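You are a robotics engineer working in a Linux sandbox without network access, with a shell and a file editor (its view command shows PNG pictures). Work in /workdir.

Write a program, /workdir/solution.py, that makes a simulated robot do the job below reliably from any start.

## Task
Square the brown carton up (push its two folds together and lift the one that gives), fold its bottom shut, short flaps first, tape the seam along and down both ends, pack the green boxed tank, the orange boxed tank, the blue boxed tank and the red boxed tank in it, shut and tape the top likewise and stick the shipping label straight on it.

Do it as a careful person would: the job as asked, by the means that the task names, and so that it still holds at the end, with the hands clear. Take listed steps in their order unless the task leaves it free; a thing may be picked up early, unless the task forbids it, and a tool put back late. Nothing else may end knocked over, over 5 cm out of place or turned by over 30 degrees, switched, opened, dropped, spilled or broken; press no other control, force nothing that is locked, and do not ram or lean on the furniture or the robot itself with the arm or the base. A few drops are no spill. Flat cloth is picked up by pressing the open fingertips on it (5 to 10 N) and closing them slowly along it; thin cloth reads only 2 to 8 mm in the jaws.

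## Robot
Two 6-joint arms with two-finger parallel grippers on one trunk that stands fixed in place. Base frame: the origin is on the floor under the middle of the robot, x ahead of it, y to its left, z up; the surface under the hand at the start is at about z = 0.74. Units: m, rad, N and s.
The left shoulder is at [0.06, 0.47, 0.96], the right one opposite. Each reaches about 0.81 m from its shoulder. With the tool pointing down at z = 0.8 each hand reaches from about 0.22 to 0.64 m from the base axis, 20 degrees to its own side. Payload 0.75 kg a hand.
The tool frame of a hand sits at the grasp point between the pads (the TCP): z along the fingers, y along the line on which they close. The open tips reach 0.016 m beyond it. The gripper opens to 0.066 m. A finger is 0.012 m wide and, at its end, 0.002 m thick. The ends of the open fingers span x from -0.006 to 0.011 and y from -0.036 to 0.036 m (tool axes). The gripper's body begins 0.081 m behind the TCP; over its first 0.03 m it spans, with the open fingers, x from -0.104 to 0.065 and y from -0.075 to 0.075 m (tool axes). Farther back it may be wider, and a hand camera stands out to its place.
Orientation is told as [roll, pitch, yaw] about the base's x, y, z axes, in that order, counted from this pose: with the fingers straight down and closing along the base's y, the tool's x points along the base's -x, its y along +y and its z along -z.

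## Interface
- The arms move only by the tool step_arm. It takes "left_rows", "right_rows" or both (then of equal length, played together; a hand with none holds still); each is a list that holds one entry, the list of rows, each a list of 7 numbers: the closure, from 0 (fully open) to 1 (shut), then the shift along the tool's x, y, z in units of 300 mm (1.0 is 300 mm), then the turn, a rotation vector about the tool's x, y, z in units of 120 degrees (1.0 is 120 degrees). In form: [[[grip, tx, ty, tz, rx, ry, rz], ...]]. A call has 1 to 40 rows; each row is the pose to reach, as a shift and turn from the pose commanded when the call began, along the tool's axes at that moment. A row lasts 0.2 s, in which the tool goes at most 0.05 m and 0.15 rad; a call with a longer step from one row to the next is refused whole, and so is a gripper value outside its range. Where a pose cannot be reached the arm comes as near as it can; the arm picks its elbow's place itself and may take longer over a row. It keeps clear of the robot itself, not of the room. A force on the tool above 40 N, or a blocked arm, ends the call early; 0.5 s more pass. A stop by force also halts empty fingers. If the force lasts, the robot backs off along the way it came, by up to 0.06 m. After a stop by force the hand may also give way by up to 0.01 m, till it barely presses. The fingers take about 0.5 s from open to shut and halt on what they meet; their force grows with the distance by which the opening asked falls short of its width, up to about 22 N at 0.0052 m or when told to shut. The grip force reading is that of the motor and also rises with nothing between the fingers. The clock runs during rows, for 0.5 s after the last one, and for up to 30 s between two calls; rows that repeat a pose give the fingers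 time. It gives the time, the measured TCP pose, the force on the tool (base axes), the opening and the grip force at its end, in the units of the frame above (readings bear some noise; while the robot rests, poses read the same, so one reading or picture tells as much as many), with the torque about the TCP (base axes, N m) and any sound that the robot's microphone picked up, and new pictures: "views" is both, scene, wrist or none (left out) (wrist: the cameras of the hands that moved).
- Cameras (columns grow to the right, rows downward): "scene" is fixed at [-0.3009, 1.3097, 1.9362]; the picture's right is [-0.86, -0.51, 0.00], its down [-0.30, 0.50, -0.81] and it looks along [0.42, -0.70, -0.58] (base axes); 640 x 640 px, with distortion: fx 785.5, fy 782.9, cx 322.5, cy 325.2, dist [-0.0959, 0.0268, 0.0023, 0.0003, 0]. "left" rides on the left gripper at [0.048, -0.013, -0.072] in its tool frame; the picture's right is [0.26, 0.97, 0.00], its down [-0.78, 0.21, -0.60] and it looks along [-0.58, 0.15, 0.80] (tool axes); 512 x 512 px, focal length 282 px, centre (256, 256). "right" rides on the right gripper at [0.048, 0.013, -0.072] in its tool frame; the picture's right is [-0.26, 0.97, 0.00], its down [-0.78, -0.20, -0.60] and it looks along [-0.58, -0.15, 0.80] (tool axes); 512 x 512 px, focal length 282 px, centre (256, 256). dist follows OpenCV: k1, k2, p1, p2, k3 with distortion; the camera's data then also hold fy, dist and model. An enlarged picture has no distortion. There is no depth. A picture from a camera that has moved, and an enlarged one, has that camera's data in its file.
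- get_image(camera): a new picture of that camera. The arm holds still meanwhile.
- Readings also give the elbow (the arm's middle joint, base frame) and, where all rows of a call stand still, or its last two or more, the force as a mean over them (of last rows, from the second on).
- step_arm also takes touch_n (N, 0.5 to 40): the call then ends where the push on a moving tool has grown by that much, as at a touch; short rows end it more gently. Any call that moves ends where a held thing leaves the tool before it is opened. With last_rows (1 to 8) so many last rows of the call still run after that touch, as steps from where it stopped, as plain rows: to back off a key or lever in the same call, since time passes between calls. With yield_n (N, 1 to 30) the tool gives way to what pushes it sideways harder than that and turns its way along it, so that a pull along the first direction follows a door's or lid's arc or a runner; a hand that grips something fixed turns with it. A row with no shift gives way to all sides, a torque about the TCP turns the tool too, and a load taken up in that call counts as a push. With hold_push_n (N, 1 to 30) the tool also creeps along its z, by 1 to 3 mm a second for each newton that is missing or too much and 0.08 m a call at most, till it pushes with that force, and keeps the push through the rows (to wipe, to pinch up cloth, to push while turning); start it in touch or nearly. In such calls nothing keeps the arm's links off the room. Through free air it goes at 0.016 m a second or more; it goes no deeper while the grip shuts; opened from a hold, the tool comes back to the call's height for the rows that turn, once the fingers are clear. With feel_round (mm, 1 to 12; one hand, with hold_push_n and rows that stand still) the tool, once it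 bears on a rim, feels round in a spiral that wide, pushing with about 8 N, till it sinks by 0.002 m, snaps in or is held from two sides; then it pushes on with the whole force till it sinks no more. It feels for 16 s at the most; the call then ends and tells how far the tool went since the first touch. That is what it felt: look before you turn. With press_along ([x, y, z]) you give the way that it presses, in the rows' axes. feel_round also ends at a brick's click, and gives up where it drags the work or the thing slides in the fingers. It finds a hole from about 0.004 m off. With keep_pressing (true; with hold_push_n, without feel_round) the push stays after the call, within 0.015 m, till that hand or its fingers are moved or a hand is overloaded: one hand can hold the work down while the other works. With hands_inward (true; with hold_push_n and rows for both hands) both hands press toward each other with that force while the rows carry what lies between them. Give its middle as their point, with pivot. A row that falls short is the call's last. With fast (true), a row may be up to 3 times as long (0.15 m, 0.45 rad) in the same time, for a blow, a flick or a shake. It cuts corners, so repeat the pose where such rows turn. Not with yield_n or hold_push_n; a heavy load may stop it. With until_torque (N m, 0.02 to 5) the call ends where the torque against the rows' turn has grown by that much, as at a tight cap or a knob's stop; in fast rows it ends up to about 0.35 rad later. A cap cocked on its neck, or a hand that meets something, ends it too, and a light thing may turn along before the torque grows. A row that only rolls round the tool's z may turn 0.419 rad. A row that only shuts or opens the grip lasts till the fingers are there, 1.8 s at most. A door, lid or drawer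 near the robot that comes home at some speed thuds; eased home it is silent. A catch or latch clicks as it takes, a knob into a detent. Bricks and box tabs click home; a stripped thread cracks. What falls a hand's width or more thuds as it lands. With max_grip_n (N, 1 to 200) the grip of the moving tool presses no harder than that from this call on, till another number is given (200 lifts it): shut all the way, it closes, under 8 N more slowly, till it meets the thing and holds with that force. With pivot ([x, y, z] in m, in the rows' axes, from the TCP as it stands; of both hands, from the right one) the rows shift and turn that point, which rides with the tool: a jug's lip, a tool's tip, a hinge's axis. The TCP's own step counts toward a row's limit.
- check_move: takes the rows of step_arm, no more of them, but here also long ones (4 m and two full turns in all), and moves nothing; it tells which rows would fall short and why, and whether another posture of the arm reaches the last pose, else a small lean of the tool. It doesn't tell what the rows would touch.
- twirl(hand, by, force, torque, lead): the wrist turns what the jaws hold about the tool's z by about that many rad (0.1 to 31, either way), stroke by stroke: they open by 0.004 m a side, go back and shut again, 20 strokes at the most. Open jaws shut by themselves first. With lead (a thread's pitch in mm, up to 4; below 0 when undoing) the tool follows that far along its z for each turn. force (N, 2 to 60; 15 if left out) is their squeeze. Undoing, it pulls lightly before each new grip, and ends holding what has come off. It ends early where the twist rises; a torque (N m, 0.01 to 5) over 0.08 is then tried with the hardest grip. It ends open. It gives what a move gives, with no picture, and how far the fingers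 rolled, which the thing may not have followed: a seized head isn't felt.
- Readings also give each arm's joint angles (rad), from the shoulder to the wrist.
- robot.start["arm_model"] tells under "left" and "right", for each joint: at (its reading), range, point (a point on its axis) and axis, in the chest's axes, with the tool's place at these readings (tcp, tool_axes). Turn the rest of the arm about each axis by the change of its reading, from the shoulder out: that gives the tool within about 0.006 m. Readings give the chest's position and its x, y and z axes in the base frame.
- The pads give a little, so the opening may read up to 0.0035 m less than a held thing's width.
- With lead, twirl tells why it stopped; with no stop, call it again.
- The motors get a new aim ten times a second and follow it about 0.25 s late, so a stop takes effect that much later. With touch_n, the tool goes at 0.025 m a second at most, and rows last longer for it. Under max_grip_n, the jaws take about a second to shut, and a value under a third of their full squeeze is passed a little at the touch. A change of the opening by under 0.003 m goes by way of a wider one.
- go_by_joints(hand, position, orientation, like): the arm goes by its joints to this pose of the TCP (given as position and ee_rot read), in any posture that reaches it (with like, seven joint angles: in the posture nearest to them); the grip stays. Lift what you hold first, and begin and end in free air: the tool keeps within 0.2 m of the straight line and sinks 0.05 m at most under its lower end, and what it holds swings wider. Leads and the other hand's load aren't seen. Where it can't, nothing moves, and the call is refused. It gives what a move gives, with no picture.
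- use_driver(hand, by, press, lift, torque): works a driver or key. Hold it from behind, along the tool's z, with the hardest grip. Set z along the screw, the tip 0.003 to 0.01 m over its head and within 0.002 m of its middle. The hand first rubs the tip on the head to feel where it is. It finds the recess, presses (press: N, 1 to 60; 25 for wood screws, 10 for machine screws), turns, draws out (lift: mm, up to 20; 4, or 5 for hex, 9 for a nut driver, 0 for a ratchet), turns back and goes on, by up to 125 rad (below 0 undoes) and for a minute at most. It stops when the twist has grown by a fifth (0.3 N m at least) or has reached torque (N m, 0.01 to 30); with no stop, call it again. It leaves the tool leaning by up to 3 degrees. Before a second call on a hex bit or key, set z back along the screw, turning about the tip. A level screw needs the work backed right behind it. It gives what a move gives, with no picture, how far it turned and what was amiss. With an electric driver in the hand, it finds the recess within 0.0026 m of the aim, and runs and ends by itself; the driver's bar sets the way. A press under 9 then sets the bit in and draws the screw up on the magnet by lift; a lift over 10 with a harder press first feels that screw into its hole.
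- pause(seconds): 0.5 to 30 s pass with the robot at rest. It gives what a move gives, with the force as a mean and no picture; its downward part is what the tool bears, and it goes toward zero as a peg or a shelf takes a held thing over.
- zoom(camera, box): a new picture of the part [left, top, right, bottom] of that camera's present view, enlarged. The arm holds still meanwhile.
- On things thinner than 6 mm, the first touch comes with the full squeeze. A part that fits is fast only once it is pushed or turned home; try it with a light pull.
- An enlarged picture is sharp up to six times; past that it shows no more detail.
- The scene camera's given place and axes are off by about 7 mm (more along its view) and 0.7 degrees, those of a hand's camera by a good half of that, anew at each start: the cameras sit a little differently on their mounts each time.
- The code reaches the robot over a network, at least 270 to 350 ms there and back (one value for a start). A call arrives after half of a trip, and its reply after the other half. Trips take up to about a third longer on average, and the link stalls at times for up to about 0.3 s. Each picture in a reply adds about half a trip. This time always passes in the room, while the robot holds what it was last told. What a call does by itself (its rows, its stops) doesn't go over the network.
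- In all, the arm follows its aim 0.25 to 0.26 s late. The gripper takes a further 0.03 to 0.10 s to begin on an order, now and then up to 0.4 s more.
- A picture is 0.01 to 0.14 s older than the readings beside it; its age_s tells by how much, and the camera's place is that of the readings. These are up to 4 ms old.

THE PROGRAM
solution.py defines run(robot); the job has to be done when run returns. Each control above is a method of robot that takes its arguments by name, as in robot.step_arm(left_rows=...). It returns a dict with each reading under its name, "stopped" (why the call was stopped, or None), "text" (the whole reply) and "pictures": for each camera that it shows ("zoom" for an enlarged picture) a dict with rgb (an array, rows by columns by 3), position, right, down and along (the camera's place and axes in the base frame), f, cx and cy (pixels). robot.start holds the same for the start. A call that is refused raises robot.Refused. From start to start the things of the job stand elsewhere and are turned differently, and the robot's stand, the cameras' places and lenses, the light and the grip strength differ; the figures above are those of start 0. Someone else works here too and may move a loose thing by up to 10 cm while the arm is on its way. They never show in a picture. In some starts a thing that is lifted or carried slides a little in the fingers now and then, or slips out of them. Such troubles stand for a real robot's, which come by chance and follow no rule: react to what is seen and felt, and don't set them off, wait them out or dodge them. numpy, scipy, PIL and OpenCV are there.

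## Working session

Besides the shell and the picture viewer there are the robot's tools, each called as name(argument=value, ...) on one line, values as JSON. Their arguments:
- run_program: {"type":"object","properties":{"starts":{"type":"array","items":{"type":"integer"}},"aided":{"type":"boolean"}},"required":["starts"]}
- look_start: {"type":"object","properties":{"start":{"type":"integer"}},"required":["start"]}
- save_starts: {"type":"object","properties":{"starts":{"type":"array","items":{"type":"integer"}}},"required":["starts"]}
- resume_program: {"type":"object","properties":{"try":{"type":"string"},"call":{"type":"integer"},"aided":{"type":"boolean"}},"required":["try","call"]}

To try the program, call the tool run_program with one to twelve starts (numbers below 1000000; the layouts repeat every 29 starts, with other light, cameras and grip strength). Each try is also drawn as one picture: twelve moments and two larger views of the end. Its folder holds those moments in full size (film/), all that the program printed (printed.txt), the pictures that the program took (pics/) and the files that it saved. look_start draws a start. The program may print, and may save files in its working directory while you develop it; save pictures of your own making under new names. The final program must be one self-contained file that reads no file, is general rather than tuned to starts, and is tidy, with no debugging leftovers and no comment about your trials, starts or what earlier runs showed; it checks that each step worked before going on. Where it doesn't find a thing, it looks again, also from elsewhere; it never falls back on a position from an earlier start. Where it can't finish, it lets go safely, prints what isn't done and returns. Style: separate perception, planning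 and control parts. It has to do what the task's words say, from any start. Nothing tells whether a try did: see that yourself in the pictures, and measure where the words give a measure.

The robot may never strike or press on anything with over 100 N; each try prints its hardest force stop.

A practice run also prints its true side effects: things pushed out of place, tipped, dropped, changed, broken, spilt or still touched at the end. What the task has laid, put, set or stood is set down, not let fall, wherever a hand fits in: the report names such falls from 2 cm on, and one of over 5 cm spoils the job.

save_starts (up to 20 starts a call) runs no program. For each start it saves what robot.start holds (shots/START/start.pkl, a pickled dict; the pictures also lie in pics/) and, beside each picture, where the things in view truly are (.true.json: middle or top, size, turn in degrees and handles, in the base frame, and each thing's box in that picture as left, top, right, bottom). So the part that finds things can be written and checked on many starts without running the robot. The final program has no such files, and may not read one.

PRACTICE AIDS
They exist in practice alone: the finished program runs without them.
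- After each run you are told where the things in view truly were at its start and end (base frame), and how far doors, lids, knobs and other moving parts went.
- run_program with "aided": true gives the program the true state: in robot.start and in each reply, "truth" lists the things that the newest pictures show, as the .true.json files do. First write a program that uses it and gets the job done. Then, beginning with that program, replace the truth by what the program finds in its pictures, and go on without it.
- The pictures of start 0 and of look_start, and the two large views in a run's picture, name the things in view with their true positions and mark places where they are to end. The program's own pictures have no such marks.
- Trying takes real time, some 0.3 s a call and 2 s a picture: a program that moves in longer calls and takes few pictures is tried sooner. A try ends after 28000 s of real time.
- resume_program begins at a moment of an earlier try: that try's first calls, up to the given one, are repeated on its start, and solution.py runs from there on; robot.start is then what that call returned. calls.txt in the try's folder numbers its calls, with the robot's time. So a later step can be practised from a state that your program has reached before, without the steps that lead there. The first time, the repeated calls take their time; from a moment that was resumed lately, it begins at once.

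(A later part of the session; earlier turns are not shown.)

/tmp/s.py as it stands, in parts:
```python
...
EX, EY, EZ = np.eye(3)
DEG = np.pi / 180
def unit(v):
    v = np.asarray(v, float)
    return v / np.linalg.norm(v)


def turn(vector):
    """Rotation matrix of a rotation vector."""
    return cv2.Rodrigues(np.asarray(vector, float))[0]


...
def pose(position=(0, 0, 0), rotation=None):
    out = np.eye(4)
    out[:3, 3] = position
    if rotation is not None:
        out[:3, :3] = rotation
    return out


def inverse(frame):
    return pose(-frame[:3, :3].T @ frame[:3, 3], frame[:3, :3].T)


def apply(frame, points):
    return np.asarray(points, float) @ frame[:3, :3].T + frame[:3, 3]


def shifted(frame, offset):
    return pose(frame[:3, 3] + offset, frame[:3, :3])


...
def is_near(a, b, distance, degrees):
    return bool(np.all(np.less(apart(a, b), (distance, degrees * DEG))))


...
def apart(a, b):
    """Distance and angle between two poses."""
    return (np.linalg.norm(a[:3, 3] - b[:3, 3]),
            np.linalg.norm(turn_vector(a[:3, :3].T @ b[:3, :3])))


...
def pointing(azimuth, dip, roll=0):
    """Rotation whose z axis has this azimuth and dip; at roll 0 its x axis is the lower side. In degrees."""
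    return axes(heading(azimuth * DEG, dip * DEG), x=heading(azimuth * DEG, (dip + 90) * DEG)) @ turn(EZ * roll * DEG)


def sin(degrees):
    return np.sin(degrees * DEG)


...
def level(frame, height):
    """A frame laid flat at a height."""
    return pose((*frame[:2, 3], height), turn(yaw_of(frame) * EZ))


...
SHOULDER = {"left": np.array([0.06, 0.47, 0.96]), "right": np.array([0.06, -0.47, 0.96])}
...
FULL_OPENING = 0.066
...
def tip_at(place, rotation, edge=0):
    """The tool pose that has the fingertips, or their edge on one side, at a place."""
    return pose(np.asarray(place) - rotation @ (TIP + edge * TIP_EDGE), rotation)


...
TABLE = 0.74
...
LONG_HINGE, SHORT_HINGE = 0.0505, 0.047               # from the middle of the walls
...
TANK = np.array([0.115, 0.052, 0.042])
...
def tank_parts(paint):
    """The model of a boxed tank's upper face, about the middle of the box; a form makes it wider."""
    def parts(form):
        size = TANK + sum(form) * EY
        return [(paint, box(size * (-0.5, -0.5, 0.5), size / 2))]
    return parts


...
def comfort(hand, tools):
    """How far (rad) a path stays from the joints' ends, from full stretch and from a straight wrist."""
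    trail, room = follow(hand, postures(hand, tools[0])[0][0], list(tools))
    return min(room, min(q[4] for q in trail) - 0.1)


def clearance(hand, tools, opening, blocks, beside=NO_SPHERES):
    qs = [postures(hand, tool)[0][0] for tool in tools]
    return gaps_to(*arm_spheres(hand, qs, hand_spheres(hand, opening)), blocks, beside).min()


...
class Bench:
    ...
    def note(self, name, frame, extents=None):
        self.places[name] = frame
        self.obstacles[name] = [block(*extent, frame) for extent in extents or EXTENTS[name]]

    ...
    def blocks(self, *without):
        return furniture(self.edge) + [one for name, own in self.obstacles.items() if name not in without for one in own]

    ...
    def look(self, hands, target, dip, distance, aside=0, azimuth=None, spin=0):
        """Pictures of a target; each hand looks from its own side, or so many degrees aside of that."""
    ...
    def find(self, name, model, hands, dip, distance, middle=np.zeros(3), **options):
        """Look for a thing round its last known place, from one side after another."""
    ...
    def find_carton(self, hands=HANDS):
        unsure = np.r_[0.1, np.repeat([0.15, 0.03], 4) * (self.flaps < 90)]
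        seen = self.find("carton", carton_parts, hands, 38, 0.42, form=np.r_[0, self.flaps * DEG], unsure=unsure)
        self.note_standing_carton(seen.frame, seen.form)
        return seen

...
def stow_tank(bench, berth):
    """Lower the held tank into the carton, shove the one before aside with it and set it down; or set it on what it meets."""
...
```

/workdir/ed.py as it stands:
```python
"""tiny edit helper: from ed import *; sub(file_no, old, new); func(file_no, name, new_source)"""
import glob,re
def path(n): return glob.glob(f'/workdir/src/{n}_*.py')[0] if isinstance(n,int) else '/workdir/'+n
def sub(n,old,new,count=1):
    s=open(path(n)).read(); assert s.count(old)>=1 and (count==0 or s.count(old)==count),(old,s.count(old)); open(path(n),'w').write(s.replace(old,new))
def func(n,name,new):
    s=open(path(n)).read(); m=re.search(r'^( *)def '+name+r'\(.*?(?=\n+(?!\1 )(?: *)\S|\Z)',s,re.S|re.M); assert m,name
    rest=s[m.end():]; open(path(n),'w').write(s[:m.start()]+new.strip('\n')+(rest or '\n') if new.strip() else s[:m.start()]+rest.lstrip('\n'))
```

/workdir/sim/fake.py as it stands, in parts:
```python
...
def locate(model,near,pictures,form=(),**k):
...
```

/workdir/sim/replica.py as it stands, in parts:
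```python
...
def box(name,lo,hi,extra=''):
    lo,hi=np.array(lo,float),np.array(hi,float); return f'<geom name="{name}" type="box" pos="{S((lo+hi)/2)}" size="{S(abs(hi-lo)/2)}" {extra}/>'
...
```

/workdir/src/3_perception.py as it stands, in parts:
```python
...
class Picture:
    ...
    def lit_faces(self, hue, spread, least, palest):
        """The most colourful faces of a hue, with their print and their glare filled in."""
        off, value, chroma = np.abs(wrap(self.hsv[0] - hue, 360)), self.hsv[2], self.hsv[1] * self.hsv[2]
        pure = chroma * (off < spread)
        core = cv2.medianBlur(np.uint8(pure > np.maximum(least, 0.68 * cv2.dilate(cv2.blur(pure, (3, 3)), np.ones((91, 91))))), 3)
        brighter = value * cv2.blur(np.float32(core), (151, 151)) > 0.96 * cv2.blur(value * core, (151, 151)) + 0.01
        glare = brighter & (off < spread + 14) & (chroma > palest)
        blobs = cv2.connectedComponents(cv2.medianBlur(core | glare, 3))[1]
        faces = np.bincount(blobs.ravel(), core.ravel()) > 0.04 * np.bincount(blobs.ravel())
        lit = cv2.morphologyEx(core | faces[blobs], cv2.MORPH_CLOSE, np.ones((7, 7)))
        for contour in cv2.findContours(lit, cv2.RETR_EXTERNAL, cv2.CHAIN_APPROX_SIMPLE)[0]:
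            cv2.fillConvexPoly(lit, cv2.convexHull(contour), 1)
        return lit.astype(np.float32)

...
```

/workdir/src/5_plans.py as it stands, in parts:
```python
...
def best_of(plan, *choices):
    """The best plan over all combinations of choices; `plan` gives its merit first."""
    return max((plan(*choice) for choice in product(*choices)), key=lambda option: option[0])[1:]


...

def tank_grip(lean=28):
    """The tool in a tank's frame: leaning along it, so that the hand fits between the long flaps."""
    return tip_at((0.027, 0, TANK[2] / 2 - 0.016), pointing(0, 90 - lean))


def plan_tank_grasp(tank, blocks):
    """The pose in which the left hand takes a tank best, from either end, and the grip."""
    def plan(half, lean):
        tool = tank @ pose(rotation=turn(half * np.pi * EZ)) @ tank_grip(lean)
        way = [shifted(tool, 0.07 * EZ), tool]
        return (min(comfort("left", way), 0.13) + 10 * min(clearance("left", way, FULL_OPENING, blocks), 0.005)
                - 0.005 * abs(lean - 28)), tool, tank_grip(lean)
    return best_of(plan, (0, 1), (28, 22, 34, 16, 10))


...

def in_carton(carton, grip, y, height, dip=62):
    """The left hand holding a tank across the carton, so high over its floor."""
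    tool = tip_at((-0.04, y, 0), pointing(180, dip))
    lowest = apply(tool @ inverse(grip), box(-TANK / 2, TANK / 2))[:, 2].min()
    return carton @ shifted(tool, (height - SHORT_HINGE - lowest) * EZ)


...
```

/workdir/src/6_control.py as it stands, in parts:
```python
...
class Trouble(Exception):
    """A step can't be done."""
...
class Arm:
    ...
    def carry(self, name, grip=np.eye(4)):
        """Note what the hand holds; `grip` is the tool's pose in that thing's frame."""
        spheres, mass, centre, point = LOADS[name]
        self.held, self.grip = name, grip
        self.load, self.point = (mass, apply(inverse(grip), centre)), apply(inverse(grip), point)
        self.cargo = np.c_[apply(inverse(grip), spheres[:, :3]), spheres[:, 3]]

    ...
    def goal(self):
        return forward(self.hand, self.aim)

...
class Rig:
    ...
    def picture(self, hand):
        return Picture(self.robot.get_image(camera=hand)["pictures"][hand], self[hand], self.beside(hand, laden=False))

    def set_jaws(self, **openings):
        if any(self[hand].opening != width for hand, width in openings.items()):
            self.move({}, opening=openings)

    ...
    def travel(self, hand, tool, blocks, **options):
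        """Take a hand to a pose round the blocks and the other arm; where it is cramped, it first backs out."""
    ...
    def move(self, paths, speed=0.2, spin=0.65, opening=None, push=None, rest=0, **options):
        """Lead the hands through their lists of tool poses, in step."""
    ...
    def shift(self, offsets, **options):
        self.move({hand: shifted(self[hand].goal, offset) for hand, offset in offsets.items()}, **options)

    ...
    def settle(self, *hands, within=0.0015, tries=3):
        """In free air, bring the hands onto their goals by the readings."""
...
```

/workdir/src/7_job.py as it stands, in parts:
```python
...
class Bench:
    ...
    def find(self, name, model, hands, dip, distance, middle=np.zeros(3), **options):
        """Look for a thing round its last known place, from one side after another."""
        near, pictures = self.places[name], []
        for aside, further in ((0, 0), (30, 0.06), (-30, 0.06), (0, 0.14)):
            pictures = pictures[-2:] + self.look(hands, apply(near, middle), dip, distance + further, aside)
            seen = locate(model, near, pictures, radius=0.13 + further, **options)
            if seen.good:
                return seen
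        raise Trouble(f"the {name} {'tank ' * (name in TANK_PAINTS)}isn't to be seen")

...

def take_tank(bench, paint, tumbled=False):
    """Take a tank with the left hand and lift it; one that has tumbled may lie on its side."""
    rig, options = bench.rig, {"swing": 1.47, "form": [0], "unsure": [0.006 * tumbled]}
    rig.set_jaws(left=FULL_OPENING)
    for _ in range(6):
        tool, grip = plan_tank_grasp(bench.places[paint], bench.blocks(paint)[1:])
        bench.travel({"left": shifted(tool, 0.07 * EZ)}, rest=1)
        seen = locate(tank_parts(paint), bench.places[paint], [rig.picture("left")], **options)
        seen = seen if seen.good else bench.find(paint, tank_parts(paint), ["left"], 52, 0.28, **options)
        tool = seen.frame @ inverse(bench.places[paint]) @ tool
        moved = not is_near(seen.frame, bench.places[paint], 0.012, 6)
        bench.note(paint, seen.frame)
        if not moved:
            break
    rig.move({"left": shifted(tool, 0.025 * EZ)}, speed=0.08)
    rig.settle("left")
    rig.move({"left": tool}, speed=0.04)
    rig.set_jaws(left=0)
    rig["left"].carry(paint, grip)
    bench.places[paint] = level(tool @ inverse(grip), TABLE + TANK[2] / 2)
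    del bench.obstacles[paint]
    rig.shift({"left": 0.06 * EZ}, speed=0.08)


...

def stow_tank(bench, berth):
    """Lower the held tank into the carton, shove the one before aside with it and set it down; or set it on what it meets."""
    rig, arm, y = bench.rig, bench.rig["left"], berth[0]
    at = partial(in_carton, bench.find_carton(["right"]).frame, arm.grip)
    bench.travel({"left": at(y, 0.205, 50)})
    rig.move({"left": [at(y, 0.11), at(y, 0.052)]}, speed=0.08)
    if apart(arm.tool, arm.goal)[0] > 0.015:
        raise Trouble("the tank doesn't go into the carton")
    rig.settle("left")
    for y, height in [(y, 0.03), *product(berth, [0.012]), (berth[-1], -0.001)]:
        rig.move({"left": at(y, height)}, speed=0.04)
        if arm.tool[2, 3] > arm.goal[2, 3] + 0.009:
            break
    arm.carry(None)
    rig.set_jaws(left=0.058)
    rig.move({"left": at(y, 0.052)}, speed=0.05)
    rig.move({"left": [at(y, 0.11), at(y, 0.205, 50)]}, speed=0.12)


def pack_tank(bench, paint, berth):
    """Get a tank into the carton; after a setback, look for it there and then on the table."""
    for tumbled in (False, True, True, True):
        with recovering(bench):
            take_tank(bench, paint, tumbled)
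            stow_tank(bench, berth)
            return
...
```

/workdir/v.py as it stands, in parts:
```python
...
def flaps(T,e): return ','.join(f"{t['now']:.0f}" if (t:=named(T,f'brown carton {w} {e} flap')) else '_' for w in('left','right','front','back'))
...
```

View /tmp/m.png

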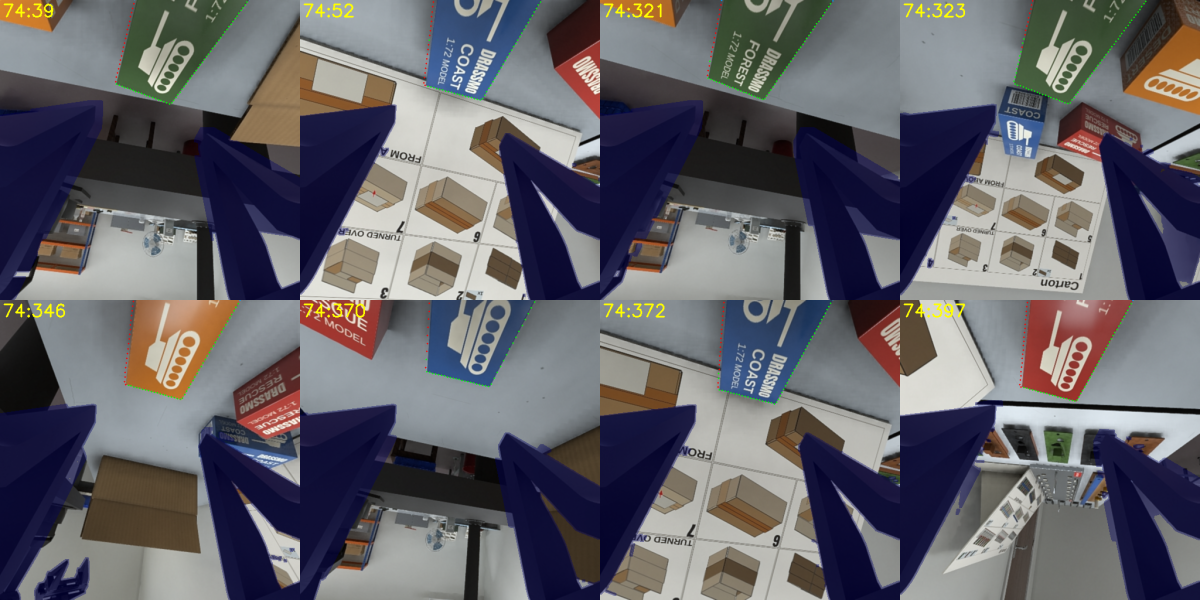

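```bash
cd /workdir; cat > /tmp/e5.py <<'EOF'
from ed import *
sub(3,'(off < spread + 14)','(off < max(spread, 18))')
sub(7,'''        """Look for a thing round its last known place, from one side after another."""
        near, pictures = self.places[name], []
        for aside, further in ((0, 0), (30, 0.06), (-30, 0.06), (0, 0.14)):
            pictures = pictures[-2:] + self.look(hands, apply(near, middle), dip, distance + further, aside)
            seen = locate(model, near, pictures, radius=0.13 + further, **options)
            if seen.good:
                return seen
''','''        """Look for a thing round its last known place, or where a part of it showed, from one side after another."""
        near = hint = self.places[name]
        earlier = []
        for aside, lower, further in ((0, 0, 0), (30, 6, 0.03), (-30, 6, 0.06), (0, 0, 0.14), (-15, 12, 0.02), (55, -8, 0.04)):
            new = self.look(hands, apply(hint, middle), dip - lower, distance + further, aside)
            for pictures in [new] + [earlier + new] * bool(earlier):
                seen = locate(model, near, pictures, radius=0.22 if earlier else 0.13, **options)
                if seen.good:
                    return seen
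            earlier, hint = new, seen.frame if seen.support > 0.3 else near
''')
func(5,'tank_grip','''def tank_grip(lean=28, cant=0):
    """The tool in a tank's frame: leaning along it, so that the hand fits between the long flaps. Canted, it reaches further."""
    return tip_at((0.027, 0, TANK[2] / 2 - 0.016 - 0.015 * sin(abs(cant))), turn(cant * DEG * EX) @ pointing(0, 90 - lean))
''')
func(5,'plan_tank_grasp','''def plan_tank_grasp(tank, blocks):
    """The pose in which the left hand takes a tank best, from either end, with its lean and cant."""
    def plan(half, lean, cant):
        tool = tank @ pose(rotation=turn(half * np.pi * EZ)) @ tank_grip(lean, cant)
        way = [shifted(tool, 0.07 * EZ), tool]
        return (min(comfort("left", way), 0.13) + 10 * min(clearance("left", way, FULL_OPENING, blocks), 0.005)
                - 0.005 * abs(lean - 28) - 0.1 * bool(cant) - 0.001 * abs(cant)), tool, lean, cant
    return best_of(plan, (0, 1), (28, 22, 34, 16, 10), (0, -12, 12, -24, 24))
''')
func(5,'in_carton','''def in_carton(carton, grip, y, height, dip=62):
    """The left hand holding a tank across the carton, so high over its floor."""
    tool = pose(rotation=pointing(180, dip))
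    corners = apply(tool @ inverse(grip), box(-TANK / 2, TANK / 2))
    return carton @ shifted(tool, (-0.0125 - corners[:, 0].mean(), y, height - SHORT_HINGE - corners[:, 2].min()))
''')
func(7,'take_tank','''def grip_tank(bench, paint, tumbled):
    """Shut the left jaws on a tank; one that has tumbled may lie on its side. Returns the grip's lean and cant."""
    rig, options = bench.rig, {"swing": 1.47, "form": [0], "unsure": [0.006 * tumbled]}
    rig.set_jaws(left=FULL_OPENING)
    for _ in range(6):
        tool, lean, cant = plan_tank_grasp(bench.places[paint], bench.blocks(paint)[1:])
        bench.travel({"left": shifted(tool, 0.07 * EZ)}, rest=1)
        seen = locate(tank_parts(paint), bench.places[paint], [rig.picture("left")], **options)
        seen = seen if seen.good else bench.find(paint, tank_parts(paint), ["left"], 52, 0.28, **options)
        tool = seen.frame @ inverse(bench.places[paint]) @ tool
        moved = not is_near(seen.frame, bench.places[paint], 0.012, 6)
        bench.note(paint, level(tool @ inverse(tank_grip(lean, cant)), TABLE + TANK[2] / 2))
        if not moved:
            break
    rig.move({"left": shifted(tool, 0.025 * EZ)}, speed=0.08)
    rig.settle("left")
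    rig.move({"left": tool}, speed=0.04)
    rig.set_jaws(left=0)
    return lean, cant


def take_tank(bench, paint, tumbled=False):
    """Lift a tank with the left hand; one that only canted jaws reach is first drawn nearer."""
    rig = bench.rig
    for _ in range(3):
        lean, cant = grip_tank(bench, paint, tumbled)
        if not cant:
            rig["left"].carry(paint, tank_grip(lean))
            del bench.obstacles[paint]
            return rig.shift({"left": 0.06 * EZ}, speed=0.08)
        nearer = 0.05 * unit((SHOULDER["left"] - rig["left"].tip) * (1, 1, 0))
        rig.shift({"left": nearer}, speed=0.04)
        rig.set_jaws(left=FULL_OPENING)
        rig.shift({"left": 0.06 * EZ}, speed=0.08)
        bench.note(paint, shifted(bench.places[paint], nearer))
    raise Trouble(f"the {paint} tank is out of reach")
''')
func(7,'stow_tank','''def stow_tank(bench, berth):
    """Lower the held tank into the carton, feeling for a gap if it meets another; shove the one before aside and set it down."""
    rig, arm, carton = bench.rig, bench.rig["left"], bench.find_carton(["right"]).frame
    at = partial(in_carton, carton, arm.grip)

    def sinks(y, height):
        rig.move({"left": at(y, height)}, speed=0.04)
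        return arm.tool[2, 3] < arm.goal[2, 3] + 0.011

    bench.travel({"left": at(berth[0], 0.205, 50)})
    rig.move({"left": [at(berth[0], 0.11), at(berth[0], 0.055)]}, speed=0.08)
    if apart(arm.tool, arm.goal)[0] > 0.015:
        raise Trouble("the tank doesn't go into the carton")
    for y in berth[0] * np.array([1, 0.6, 1.3, 0.2, -0.4, -0.8, -1.2, 0]):
        if sinks(y, 0.055) and sinks(y, 0.026) and sinks(y, 0.011):
            for y in berth[1:]:
                sinks(y, 0.011)
            rig.move({"left": in_carton(carton, tank_grip(), y, -0.001)}, speed=0.04)
            break
        sinks(y, 0.055 if y else 0.04)
    arm.carry(None)
    rig.set_jaws(left=0.058)
    rig.move({"left": at(y, 0.055)}, speed=0.05)
    rig.move({"left": [at(y, 0.11), at(y, 0.205, 50)]}, speed=0.12)
''')
EOF
PYTHONPATH=. python3 /tmp/e5.py; ./lint.py; python3 /tmp/b8.py 1.1 0 | tail -12; cat sim/fake.py | cut -c1-200 | head -40; grep -n "tank" sim/replica.py | cut -c1-220; ./v.py calls 062:69 472-500 acguf | cut -c1-170; grep -n "" runs/062_start69/felt.txt | sed -n 18,45p | tr '\n' ' '
```

```text
unused: set()
search unused {'merit'}
2132 lines; longest 149 ; over 140: 4
062_start42 359 take_tank:507 red 0.70/54 -> 0.70/54 2,0 -0
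062_start44 33 survey:120 green 0.58/72 -> 0.69/86 0,-1 -0
062_start44 33 survey:120 orange 0.30/39 -> 0.47/61 0,-3 -0
062_start44 39 find:69 orange 0.42/23 -> 0.60/32 -1,0 -2
062_start44 41 find:69 orange 0.45/54 -> 0.65/78 0,-3 1
062_start44 43 find:69 orange 0.30/52 -> 0.46/81 0,-3 1
062_start44 45 find:69 orange 0.34/61 -> 0.46/82 1,-1 -3
062_start65 33 survey:120 red 1.00/90 -> 0.76/69 -10,2 0
062_start69 33 survey:120 orange 0.55/73 -> 0.84/111 3,-1 -1
062_start74 346 take_tank:507 orange 0.71/47 -> 0.71/47 -5,4 0
062_start74 397 take_tank:507 red 0.70/50 -> 0.72/51 -4,-1 -0
[0.1935 0.4945 0.7185 0.8889 0.9793]
# perception replaced by the replica's state (executed in the solution's namespace)
_rng=np.random.default_rng(SIM.seed)
def _level(p,yaw,z,n=1): return pose((*(np.array(p[:2])+n*_rng.normal(0,.0012,2)),z),turn(EZ*(yaw+n*_rng.normal(0,.006))))
def locate(model,near,pictures,form=(),**k):
    T={t['id']:t for t in SIM.truth()}; form=np.array(form,float)
    if model is lying_parts:
        P=T['carton']['pose']; F=_level(P[:3,3],yaw_of(P)+np.pi/2,TABLE); form=np.array([T['left']['now']*DEG])
    elif model is carton_parts:
        A=SIM.body('front'); mid=(np.array(T['left']['centre'])+T['right']['centre'])/2
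        if abs(A[2,2])<.95: return Sighting(near,form,0,0,None)
        yaw=yaw_of(near)+wrap(yaw_of(A)-np.pi/2-yaw_of(near),np.pi); F=_level(mid,yaw,near[2,3]); form[0]=wrap(yaw_of(SIM.body('left'))-yaw,np.pi)
        for n in SIM.flaps:
            p=apply(inverse(F),T[n]['pivot']); form[(1 if p[2]>0 else 5)+int(round(np.arctan2(p[1],p[0])/np.pi*2))%4]=T[n]['now']*DEG
    elif model is gun_parts: P=T['gun']['pose']; F=_level(P[:3,3],yaw_of(P),TABLE+GUN_HEIGHT)
    elif model is label_parts: P=T['label']['pose']; F=_level(P[:3,3],yaw_of(P)+np.pi/2,TABLE+LABEL_HEIGHT)
    else: P=T[model(())[0][0]]['pose']; F=_level(P[:3,3],yaw_of(near)+wrap(yaw_of(P)-yaw_of(near),np.pi),TABLE+TANK[2]/2)
    if model in(lying_parts,carton_parts): log('seen',f'{SIM.d.time:.0f}s',mm(F[:2,3]),round(yaw_of(F)/DEG+90*(model is carton_parts)),(form/DEG).round().astype(int))
    return Sighting(F,form,1,100,None)
def _survey(b):
    for h in HANDS: b.rig[h].recalibrate(SIM.err[h],CAMERA_MOUNT[h])
    b.park('right','left'); b.edge=.245+SIM.L['room'][0]; b.obstacles={}
    b.note_carton(locate(lying_parts,np.eye(4),[]).frame,flat_parts(()))
    for n,m in [(p,tank_parts(p)) for p in TANK_PAINTS]+[('gun',gun_parts),('label',label_parts)]: b.note(n,locate(m,np.eye(4),[]).frame)
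STEPS=((STEPS[0][0],_survey),)+STEPS[1:]
Rig.picture=lambda s,h:None
_run_tape=run_tape
def run_tape(*a,**k): r=_run_tape(*a,**k); SIM.tape(); return r
untaped_spots=lambda *a:0
def fit(model,frame,*a,**k): return Sighting(frame,(),1,100,None)
folds_held=lambda *a:True
_log=log
def log(*a): _log(*a,*[f'{SIM.d.time:.0f}s']*(a[0] in('STEP','FAIL')))


Rig.squeeze=lambda s,*a:False
_lift=lift_fold
def lift_fold(b,frame,force):
    G=[g for g in range(SIM.m.ngeom) if SIM.m.geom(g).name.startswith('carton')]; a=SIM.m.jnt_qposadr[SIM.m.body('front').jntadr[0]]; q=SIM.d.qpos[a:a+7].copy(); SIM.d.qpos[a]+=5; keep=SIM.d.qpos[a+7:
    _lift(b,frame,force); SIM.d.qpos[a:a+18]=np.r_[q,keep]; SIM.d.qpos[a:a+3]-=.016*frame[:3,1]; SIM.d.qvel=0; th=22*DEG
    for n in('w0','w1','w2'): SIM.d.joint(n).qpos=th
50:        things=''.join(free('tank '+k,[*v[0][:2],.7611],v[1],box('tank.'+k,(-.0575,-.026,-.021),(.0575,.026,.021),f'mass=".08" rgba="{cols[k]}"')) for k,v in L['tanks'].items())
117:        out+=[one('boxed tank',k,s.body('tank '+k)) for k in s.L['tanks']]; out.append(one('shipping label','label',s.body('feeder')@pose([-.026,0,.0375],turn(-EZ*np.pi/2))))
# 69
472 423 C402,-60,792 az137 th87.6 t0 90,_,90,90 G-6,-127,-28 w22.7 T-1,-140,-36 d4  snap, rip
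473 423 C402,-60,792 az137 th87.6 t0 90,_,90,90 G-6,-126,-12 w22.8 T-3,-141,-22 d5  
474 423 C402,-60,792 az137 th87.6 t0 90,_,90,90 G-5,-125,-2 w23.2 T-3,-141,-16 d6  rip
475 424 C402,-60,792 az137 th87.6 t0 90,_,90,90 G-7,-113,10 w21.8 T-1,-118,16 d0  
476 425 C402,-60,792 az137 th87.6 t0 90,_,90,90 G-7,-112,5 w21.8 T-3,-112,12 d-0  rip
477 425 C402,-60,792 az137 th87.6 t0 90,_,90,90 G-6,-89,9 w21.8 T-3,-89,12 d0  rip
478 425 C402,-60,792 az137 th87.6 t0 90,_,90,90 G-3,-87,7 w21.8 T2,-82,11 d-1  rip
479 425 C402,-60,792 az137 th87.6 t0 90,_,90,90 G0,-90,8 w21.8 T6,-85,12 d-1  rip, rip
480 425 C402,-60,792 az138 th87.6 t0 90,_,90,90 G-4,-56,8 w21.8 T-2,-55,11 d-1  rip
481 425 C402,-60,792 az138 th87.6 t0 90,_,90,90 G1,-54,4 w21.8 T0,-53,11 d-1  
482 425 C402,-60,792 az138 th87.6 t0 90,_,90,90 G-5,-56,2 w21.8 T-3,-55,11 d-1  
483 425 C403,-60,792 az138 th87.6 t0 90,_,90,90 G-6,-57,0 w21.8 T-1,-55,11 d-1  
484 425 C403,-60,792 az138 th87.6 t0 90,_,90,90 G-5,-57,-2 w21.8 T-2,-55,11 d-1  
485 425 C403,-60,792 az138 th87.6 t0 90,_,90,90 G-8,-57,-4 w21.8 T-2,-55,12 d-1  
486 425 C403,-60,792 az138 th87.6 t0 90,_,90,90 G-7,-58,-6 w21.8 T-1,-54,11 d-2  
487 142 C403,-60,792 az138 th87.6 t0 90,_,90,90 G-6,-57,-6 w21.8 T-2,-55,11 d-1  
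488 142 C403,-60,792 az138 th87.6 t0 90,_,90,90 G-27,-50,37 w21.8 T-22,-45,53 d-2  
489 379 C403,-60,792 az138 th87.6 t0 90,_,90,90 G-26,-49,39 w21.8 T-22,-44,55 d-2  
490 380 C350,-123,792 az138 th87.6 t0 90,_,90,90 G-104,-248,-26 w21.8  snap
491 381 C350,-123,792 az138 th87.6 t0 90,_,90,90 G-116,-404,-52 w21.8  
492 383 C350,-123,792 az138 th87.6 t0 90,_,90,90 G-103,-294,17 w21.8  
493 384 C350,-123,792 az138 th87.6 t0 90,_,90,_ G-113,-295,2 w44.8  
494 385 C350,-123,792 az138 th87.6 t0 90,_,90,90 G-112,-294,49 w44.8  
495 387 C350,-123,792 az138 th87.6 t0 90,_,90,90 G-113,-296,49 w65.8  
496 149 C350,-123,792 az138 th87.6 t0 90,_,90,90 G-113,-297,49 w65.8  
497 68 C403,-60,792 az138 th87.6 t0 90,_,90,90 G-113,-297,49 w65.8 T-43,-281,-71 d-21  
498 68 C403,-60,792 az138 th87.6 t0 90,_,90,90 G-356,-83,91 w65.8 T-227,-368,-163 d-33  
18:435,4.2,7,-7,-4 19:435,4.2,8,-6,-4 20:423,5.0,3,7,-2 21:423,4.0,4,1,-6 22:423,4.0,4,1,-7 23:423,3.7,4,-1,-7 24:425,5.1,2,-1,-1 25:425,3.4,1,-3,5 26:425,3.5,-1,-3,9 27:425,5.1,-6,-6,14 28:425,-4.3,-5,-4,17 29:425,-27.0,-11,-2,23 30:425,-23.7,-8,-2,21 31:425,-18.7,-7,-3,19 32:425,-27.9,-8,-3,17 33:425,-36.1,-5,-4,16 34:425,-31.7,-5,-5,13 35:423,5.5,6,3,0 36:423,3.9,3,2,-6 37:423,4.1,3,-2,-5 38:423,4.0,4,-2,-6 39:425,3.8,3,-1,1 40:425,6.7,1,-2,4 41:425,4.2,2,-6,3 42:425,6.9,-3,-7,5 43:425,7.1,-2,-8,4 44:432,5.0,3,-3,-1 45:432,4.0,-2,-6,1 
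```

```bash
cd /workdir && ls && wc -l src/*.py && ./lint.py
```

```text
camview.py
dry.py
ed.py
exp
last.sh
lint.py
loc.py
mk.py
mk.sh
mont.py
old
pics
runs
shots
show_truth.py
sim
solution.py
src
start0
two.sh
v.py
viz.py
   210 src/1_geometry.py
   108 src/2_things.py
   321 src/3_perception.py
   138 src/4_travel.py
   321 src/5_plans.py
   319 src/6_control.py
   715 src/7_job.py
  2132 total
unused: set()
search unused {'merit'}
2132 lines; longest 149 ; over 140: 4
```

```bash
cd /workdir && cat src/6_control.py
```

```text
# ======================================================================
# Control: the arms
# ======================================================================

STIFFNESS = np.array([62, 240, 210, 78, 37, 12.0])               # N m / rad
SAG_STIFFNESS = np.array([43, 380, 330, 60, 150, 30])            # the same, against the arm's own weight
FRICTION_PLAY = np.array([0.003, 0.011, 0.009, 0.001, 0.0, 0.003])  # rad by which friction holds a joint back
TORQUE_NOISE = np.array([0.25, 2.5, 1.8, 0.1, 0.06, 0.04])       # N m that friction may hide
LINK_MASSES = ((1, 0.79, (0.02, 0, 0.2)), (2, 0.73, (0, 0, 0.186)), (5, 0.72, (-0.008, 0, 0.1)))
PAD_GIVE = 0.0005                                                # m / N by which a held tool gives in the jaws
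STRAY = np.array([0.008, 0.012, 0.025])                          # m by which a stroke is corrected at most
ROW_TIME, ROW_SHIFT, ROW_TURN, ROW_JOINT, CALL_ROWS = 0.2, 0.0495, 0.148, 0.3, 40


class Trouble(Exception):
    """A step can't be done."""


def joint_torques(frames, point, force, last=5):
    """Joint torques caused by a force at a point of link `last`."""
    torques = np.zeros(6)
    for j in range(last + 1):
        torques[j] = np.cross(point - frames[j][:3, 3], force) @ (frames[j][:3, :3] @ JOINT_AXIS[j])
    return torques


class Arm:
    """One arm: what it reads, where it truly is, and what to command to get it somewhere."""

    def __init__(self, hand, reply):
        self.hand = hand
        self.zero = np.zeros(6)             # true minus read joint angles
        self.mount = CAMERA_MOUNT[hand]
        self.gain = np.ones(3)              # undoes the colour cast of its camera
        self.play = FRICTION_PLAY.copy()
        self.side = np.zeros(6)             # the way each joint moved last
        self.trim = np.zeros(6)             # learnt correction of the command
        self.push = np.zeros(3)             # force that the tool is to exert
        self.opening = FULL_OPENING
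        self.carry(None)
        self.read(reply)
        self.aim = self.q.copy()
        self.command = forward(hand, self.reading)
        self.unsure = True                  # the commanded pose is only an estimate

    def read(self, reply):
        self.reading = joints_from_reading(self.hand, reply[self.hand + "_joint angles"])
        self.width = reply[self.hand + "_width"]

    def recalibrate(self, zero, mount):
        self.aim, self.zero, self.mount = self.aim + zero - self.zero, zero, mount

    def carry(self, name, grip=np.eye(4)):
        """Note what the hand holds; `grip` is the tool's pose in that thing's frame."""
        spheres, mass, centre, point = LOADS[name]
        self.held, self.grip = name, grip
        self.load, self.point = (mass, apply(inverse(grip), centre)), apply(inverse(grip), point)
        self.cargo = np.c_[apply(inverse(grip), spheres[:, :3]), spheres[:, 3]]

    @property
    def q(self):
        return self.reading + self.zero

    @property
    def tool(self):
        return forward(self.hand, self.q)

    @property
    def goal(self):
        return forward(self.hand, self.aim)

    @property
    def tip(self):
        return apply(self.tool, TIP)

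    @property
    def has_lost_load(self):
        return self.load[0] > 0 and self.width < 0.012

    def spheres(self, qs, laden=True):
        return arm_spheres(self.hand, qs, np.vstack([hand_spheres(self.hand, self.width), *[self.cargo] * laden]))

    def lead(self, q, push):
        """By how much the commanded angles have to lead for the joints to bear the weights and a push."""
        frames = link_frames(self.hand, q)
        own = sum(joint_torques(frames, apply(frames[link], centre), -9.81 * mass * EZ, link)
                  for link, mass, centre in LINK_MASSES)
        outer = joint_torques(frames, apply(frames[-1], self.load[1]), 9.81 * self.load[0] * EZ)
        outer += joint_torques(frames, apply(frames[-1], self.point), push)
        return outer / STIFFNESS - own / SAG_STIFFNESS

    def command_for(self, q, side, push):
        return forward(self.hand, q - self.zero + self.lead(q, push) + side * self.play + self.trim)

    def pressing(self, directions):
        """The force (N) that the joints' give shows along the z axis of `directions`, and the give there (m / N).

        Little force is expected along the x axis.
        """
        frames = link_frames(self.hand, self.q)
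        given = nearest_posture(self.hand, self.command, self.reading)[0] - self.reading - self.lead(self.q, 0 * EZ)
        levers = np.array([joint_torques(frames, apply(frames[-1], self.point), way) for way in directions.T])
        weighed = levers / TORQUE_NOISE ** 2
        force = np.linalg.solve(weighed @ levers.T + np.diag([1, 0.01, 0.01]), weighed @ (given * STIFFNESS))
        return force[2], levers[2] ** 2 @ (1 / STIFFNESS)

    def rows_for(self, tools, push):
        """(joint aim, friction side, command) for each wanted tool pose."""
        q, side, rows = self.aim, self.side, []
        for tool in tools:
            after, spare = nearest_posture(self.hand, tool, q)
            if spare < -0.004 or joint_room(after) < 0:
                raise Trouble(f"the {self.hand} hand can't reach where it has to go")
            side = np.clip(side + (after - q) / 0.002, -1, 1)
            q = after
            rows.append((q, side, self.command_for(q, side, push)))
        return rows

    def encode(self, commands):
        """The robot's rows for a list of commanded poses."""
        closure = float(1 - self.opening / FULL_OPENING)
        return [[closure, *(offset_of(inverse(self.command) @ command) / np.repeat([0.3, 120 * DEG], 3)).tolist()] for command in commands]

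    def arrive(self, aim, side, command):
        """Note a reached row; with the wrist nearly straight the robot may have chosen its other posture."""
        self.aim, self.side, self.command = nearest_posture(self.hand, forward(self.hand, aim), self.q)[0], side, command

    def cut_short(self, why):
        """Take over the commanded pose that the robot has set after a call that ended early."""
        self.command = self.command_for(self.q, np.zeros(6), self.push / 2) if "left the tool" in why else forward(self.hand, self.reading)
        self.aim, self.unsure = self.q, True


class Rig:
    """Both arms and the cameras."""

    def __init__(self, robot):
        self.robot = robot
        self.arms = {hand: Arm(hand, robot.start) for hand in HANDS}

    def __getitem__(self, hand):
        return self.arms[hand]

    def take(self, reply):
        for arm in self.arms.values():
            arm.read(reply)
        return reply

    def wait(self, seconds):
        self.take(self.robot.pause(seconds=seconds))

    def beside(self, hand, laden=True):
        """The spheres that cover the other arm."""
        other = self[OTHER[hand]]
        centres, radii = other.spheres([other.q], laden)
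        return centres[0], radii

    def picture(self, hand):
        return Picture(self.robot.get_image(camera=hand)["pictures"][hand], self[hand], self.beside(hand, laden=False))

    def set_jaws(self, **openings):
        if any(self[hand].opening != width for hand, width in openings.items()):
            self.move({}, opening=openings)

    def jump(self, hand, tool, like=None):
        """Go by the joints; afterwards the commanded pose is known exactly."""
        arm = self[hand]
        q = postures(hand, tool)[0][0] if like is None else nearest_posture(hand, tool, like)[0]
        arm.trim, arm.push = np.zeros(6), np.zeros(3)
        side = np.clip(arm.side + (q - arm.aim) / 0.002, -1, 1)
        command = arm.command_for(q, side, arm.push)
        self.take(self.robot.go_by_joints(hand=hand, position=command[:3, 3].tolist(),
                                          orientation=rotation_to_reading(command[:3, :3]),
                                          like=joints_to_reading(hand, q)))
        arm.aim, arm.side, arm.command, arm.unsure = q, side, command, False

    def sync(self, *hands):
        """In free air, make sure of the commanded poses."""
        for arm in map(self.arms.get, hands):
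            if arm.unsure:
                self.jump(arm.hand, arm.goal, like=arm.aim)

    def travel(self, hand, tool, blocks, **options):
        """Take a hand to a pose round the blocks and the other arm; where it is cramped, it first backs out."""
        self.sync(hand)
        arm, beside = self[hand], self.beside(hand)
        (end, _), spare = postures(hand, tool)
        for back in (0, 0.05, 0.11):
            corners = plan_travel(backed_off(hand, arm.aim, back), backed_off(hand, end, back),
                                  lambda qs: gaps_to(*arm.spheres(qs), blocks, beside))
            if corners is not None and spare > -0.004:
                break
        else:
            raise Trouble(f"there is no free way for the {hand} hand")
        arm.trim, options = np.zeros(6), {"speed": 0.24, "spin": 0.72, "push": {hand: 0 * EZ}, **options}
        self.move({hand: joint_path(hand, [arm.aim, *corners, end])}, **options)

    def move(self, paths, speed=0.2, spin=0.65, opening=None, push=None, rest=0, **options):
        """Lead the hands through their lists of tool poses, in step."""
        paths = {hand: [path] if isinstance(path, np.ndarray) else list(path) for hand, path in paths.items()}
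        for hand, width in (opening or {}).items():
            self[hand].opening = width
            paths.setdefault(hand, [self[hand].goal] * max(map(len, paths.values()), default=1))
        tools = sample_paths({hand: [self[hand].goal] + path for hand, path in paths.items()}, speed, spin)
        rows = {}
        for hand, path in tools.items():
            arm = self[hand]
            wanted = np.asarray((push or {}).get(hand, arm.push), float)
            rows[hand] = arm.rows_for(path, wanted)
            rows[hand] += rows[hand][-1:] * rest
            arm.push = wanted
        self.play(rows, options)

    def split(self, rows):
        """Cut rows that are longer than the robot takes."""
        out = {hand: [] for hand in rows}
        last = {hand: (self[hand].aim, None, self[hand].command) for hand in rows}
        for step in zip(*rows.values()):
            step = dict(zip(rows, step))
            gaps = np.array([(*apart(last[hand][2], row[2]), np.abs(row[0] - last[hand][0]).max()) for hand, row in step.items()])
            parts = int((gaps / [ROW_SHIFT, ROW_TURN, ROW_JOINT]).max()) + 1
            for hand, (q, side, command) in step.items():
                before, _, commanded = last[hand]
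                out[hand] += [(before + share * (q - before), side, blend(commanded, command, share))
                              for share in np.linspace(0, 1, parts + 1)[1:]]
            last = step
        return out

    def play(self, rows, options):
        """Send rows, call by call; they go on after a stop for a slip if the hands still have their loads."""
        while any(rows.values()):
            rows = self.split(rows)
            part = {hand: all_rows[:CALL_ROWS] for hand, all_rows in rows.items()}
            arguments = {hand + "_rows": [self[hand].encode([row[2] for row in some])] for hand, some in part.items()}
            reply = self.take(self.robot.step_arm(**arguments, **options))
            stopped, done = reply["stopped"], CALL_ROWS
            for hand, some in part.items():
                if stopped or "out of reach" in reply["text"]:
                    self[hand].cut_short(stopped or "")
                else:
                    self[hand].arrive(*some[-1])
            if "out of reach" in reply["text"]:
                raise Trouble("a hand can't reach where it has to go")
            if any(arm.has_lost_load for arm in self.arms.values()):
                raise Trouble("a hand has lost what it held")
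            if stopped and "left the tool" in stopped:
                done = int(re.search(r"row (\d+)|$", stopped).group(1) or CALL_ROWS)
            elif stopped:
                raise Trouble(stopped)
            rows = {hand: all_rows[done:] or all_rows[-1:] * bool(stopped) for hand, all_rows in rows.items()}

    def push(self, forces, rest=2):
        self.move({hand: self[hand].goal for hand in forces}, push=forces, rest=rest)

    def shift(self, offsets, **options):
        self.move({hand: shifted(self[hand].goal, offset) for hand, offset in offsets.items()}, **options)

    def squeeze(self, force, rows, rise=0.0):
        """Let the robot itself press both hands toward each other, while the left one's aim rises."""
        arguments = {}
        for hand, arm in self.arms.items():
            commands = [shifted(arm.command, (hand == "left") * share * rise * EZ) for share in np.linspace(0, 1, rows)]
            arguments[hand + "_rows"] = [arm.encode(commands)]
            arm.command, arm.unsure = commands[-1], True
        stopped = self.take(self.robot.step_arm(**arguments, hold_push_n=force, hands_inward=True))["stopped"]
        if stopped:
            for arm in self.arms.values():
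                arm.cut_short(stopped)
            raise Trouble(stopped)

    def stroke(self, hand, tools, directions, force, run_out=()):
        """Lead the working point over a surface, pressing along the z axis of `directions`, and on over its edge.

        A stretch at whose end it pressed too little or had strayed is gone over again.
        """
        arm, offset = self[hand], np.zeros(3)

        def go(path):
            self.move({hand: [shifted(tool, directions @ offset) for tool in path]}, speed=0.04, push={hand: force * directions[:, 2]})

        for stretch in zip(tools[:1] + tools, tools):
            for attempt in range(7):
                go(stretch if attempt else stretch[1:])
                felt, give = arm.pressing(directions)
                miss = (apply(stretch[1], arm.point) - apply(arm.tool, arm.point)) @ directions
                offset = np.clip(offset + 0.6 * np.r_[miss[:2], (force - felt) * (give + PAD_GIVE)], -STRAY, STRAY)
                if felt > 0.4 * force + 1.6 and (attempt > 1 or np.abs(miss[:2]).max() < 0.008):
                    break
            else:
                raise Trouble("the roller doesn't bear on the carton")
        if run_out:
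            go(run_out)

    def settle(self, *hands, within=0.0015, tries=3):
        """In free air, bring the hands onto their goals by the readings."""
        for _ in range(tries):
            off = [hand for hand in hands if apart(self[hand].tool, self[hand].goal)[0] > within]
            if not off:
                return
            for arm in map(self.arms.get, off):
                short = arm.aim - arm.q
                arm.trim = arm.trim + 0.55 * short
                arm.side = np.where(np.abs(short) > 0.003, np.sign(short), arm.side)
            self.move({hand: self[hand].goal for hand in off})


def sample_paths(paths, speed, spin):
    """One pose a row for each hand, at an even pace along paths with equally many corners."""
    times = [0.0]
    for k in range(1, len(next(iter(paths.values())))):
        gaps = np.array([apart(path[k - 1], path[k]) for path in paths.values()])
        times.append(times[-1] + (gaps / [speed, spin]).max() + 1e-6)
    count = int(np.ceil(times[-1] / ROW_TIME))
    places = np.interp(np.linspace(0, times[-1], count + 1)[1:], times, np.arange(len(times)))
    legs = np.minimum(places.astype(int), len(times) - 2)
    return {hand: [blend(path[k], path[k + 1], place - k) for k, place in zip(legs, places)]
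            for hand, path in paths.items()}
```

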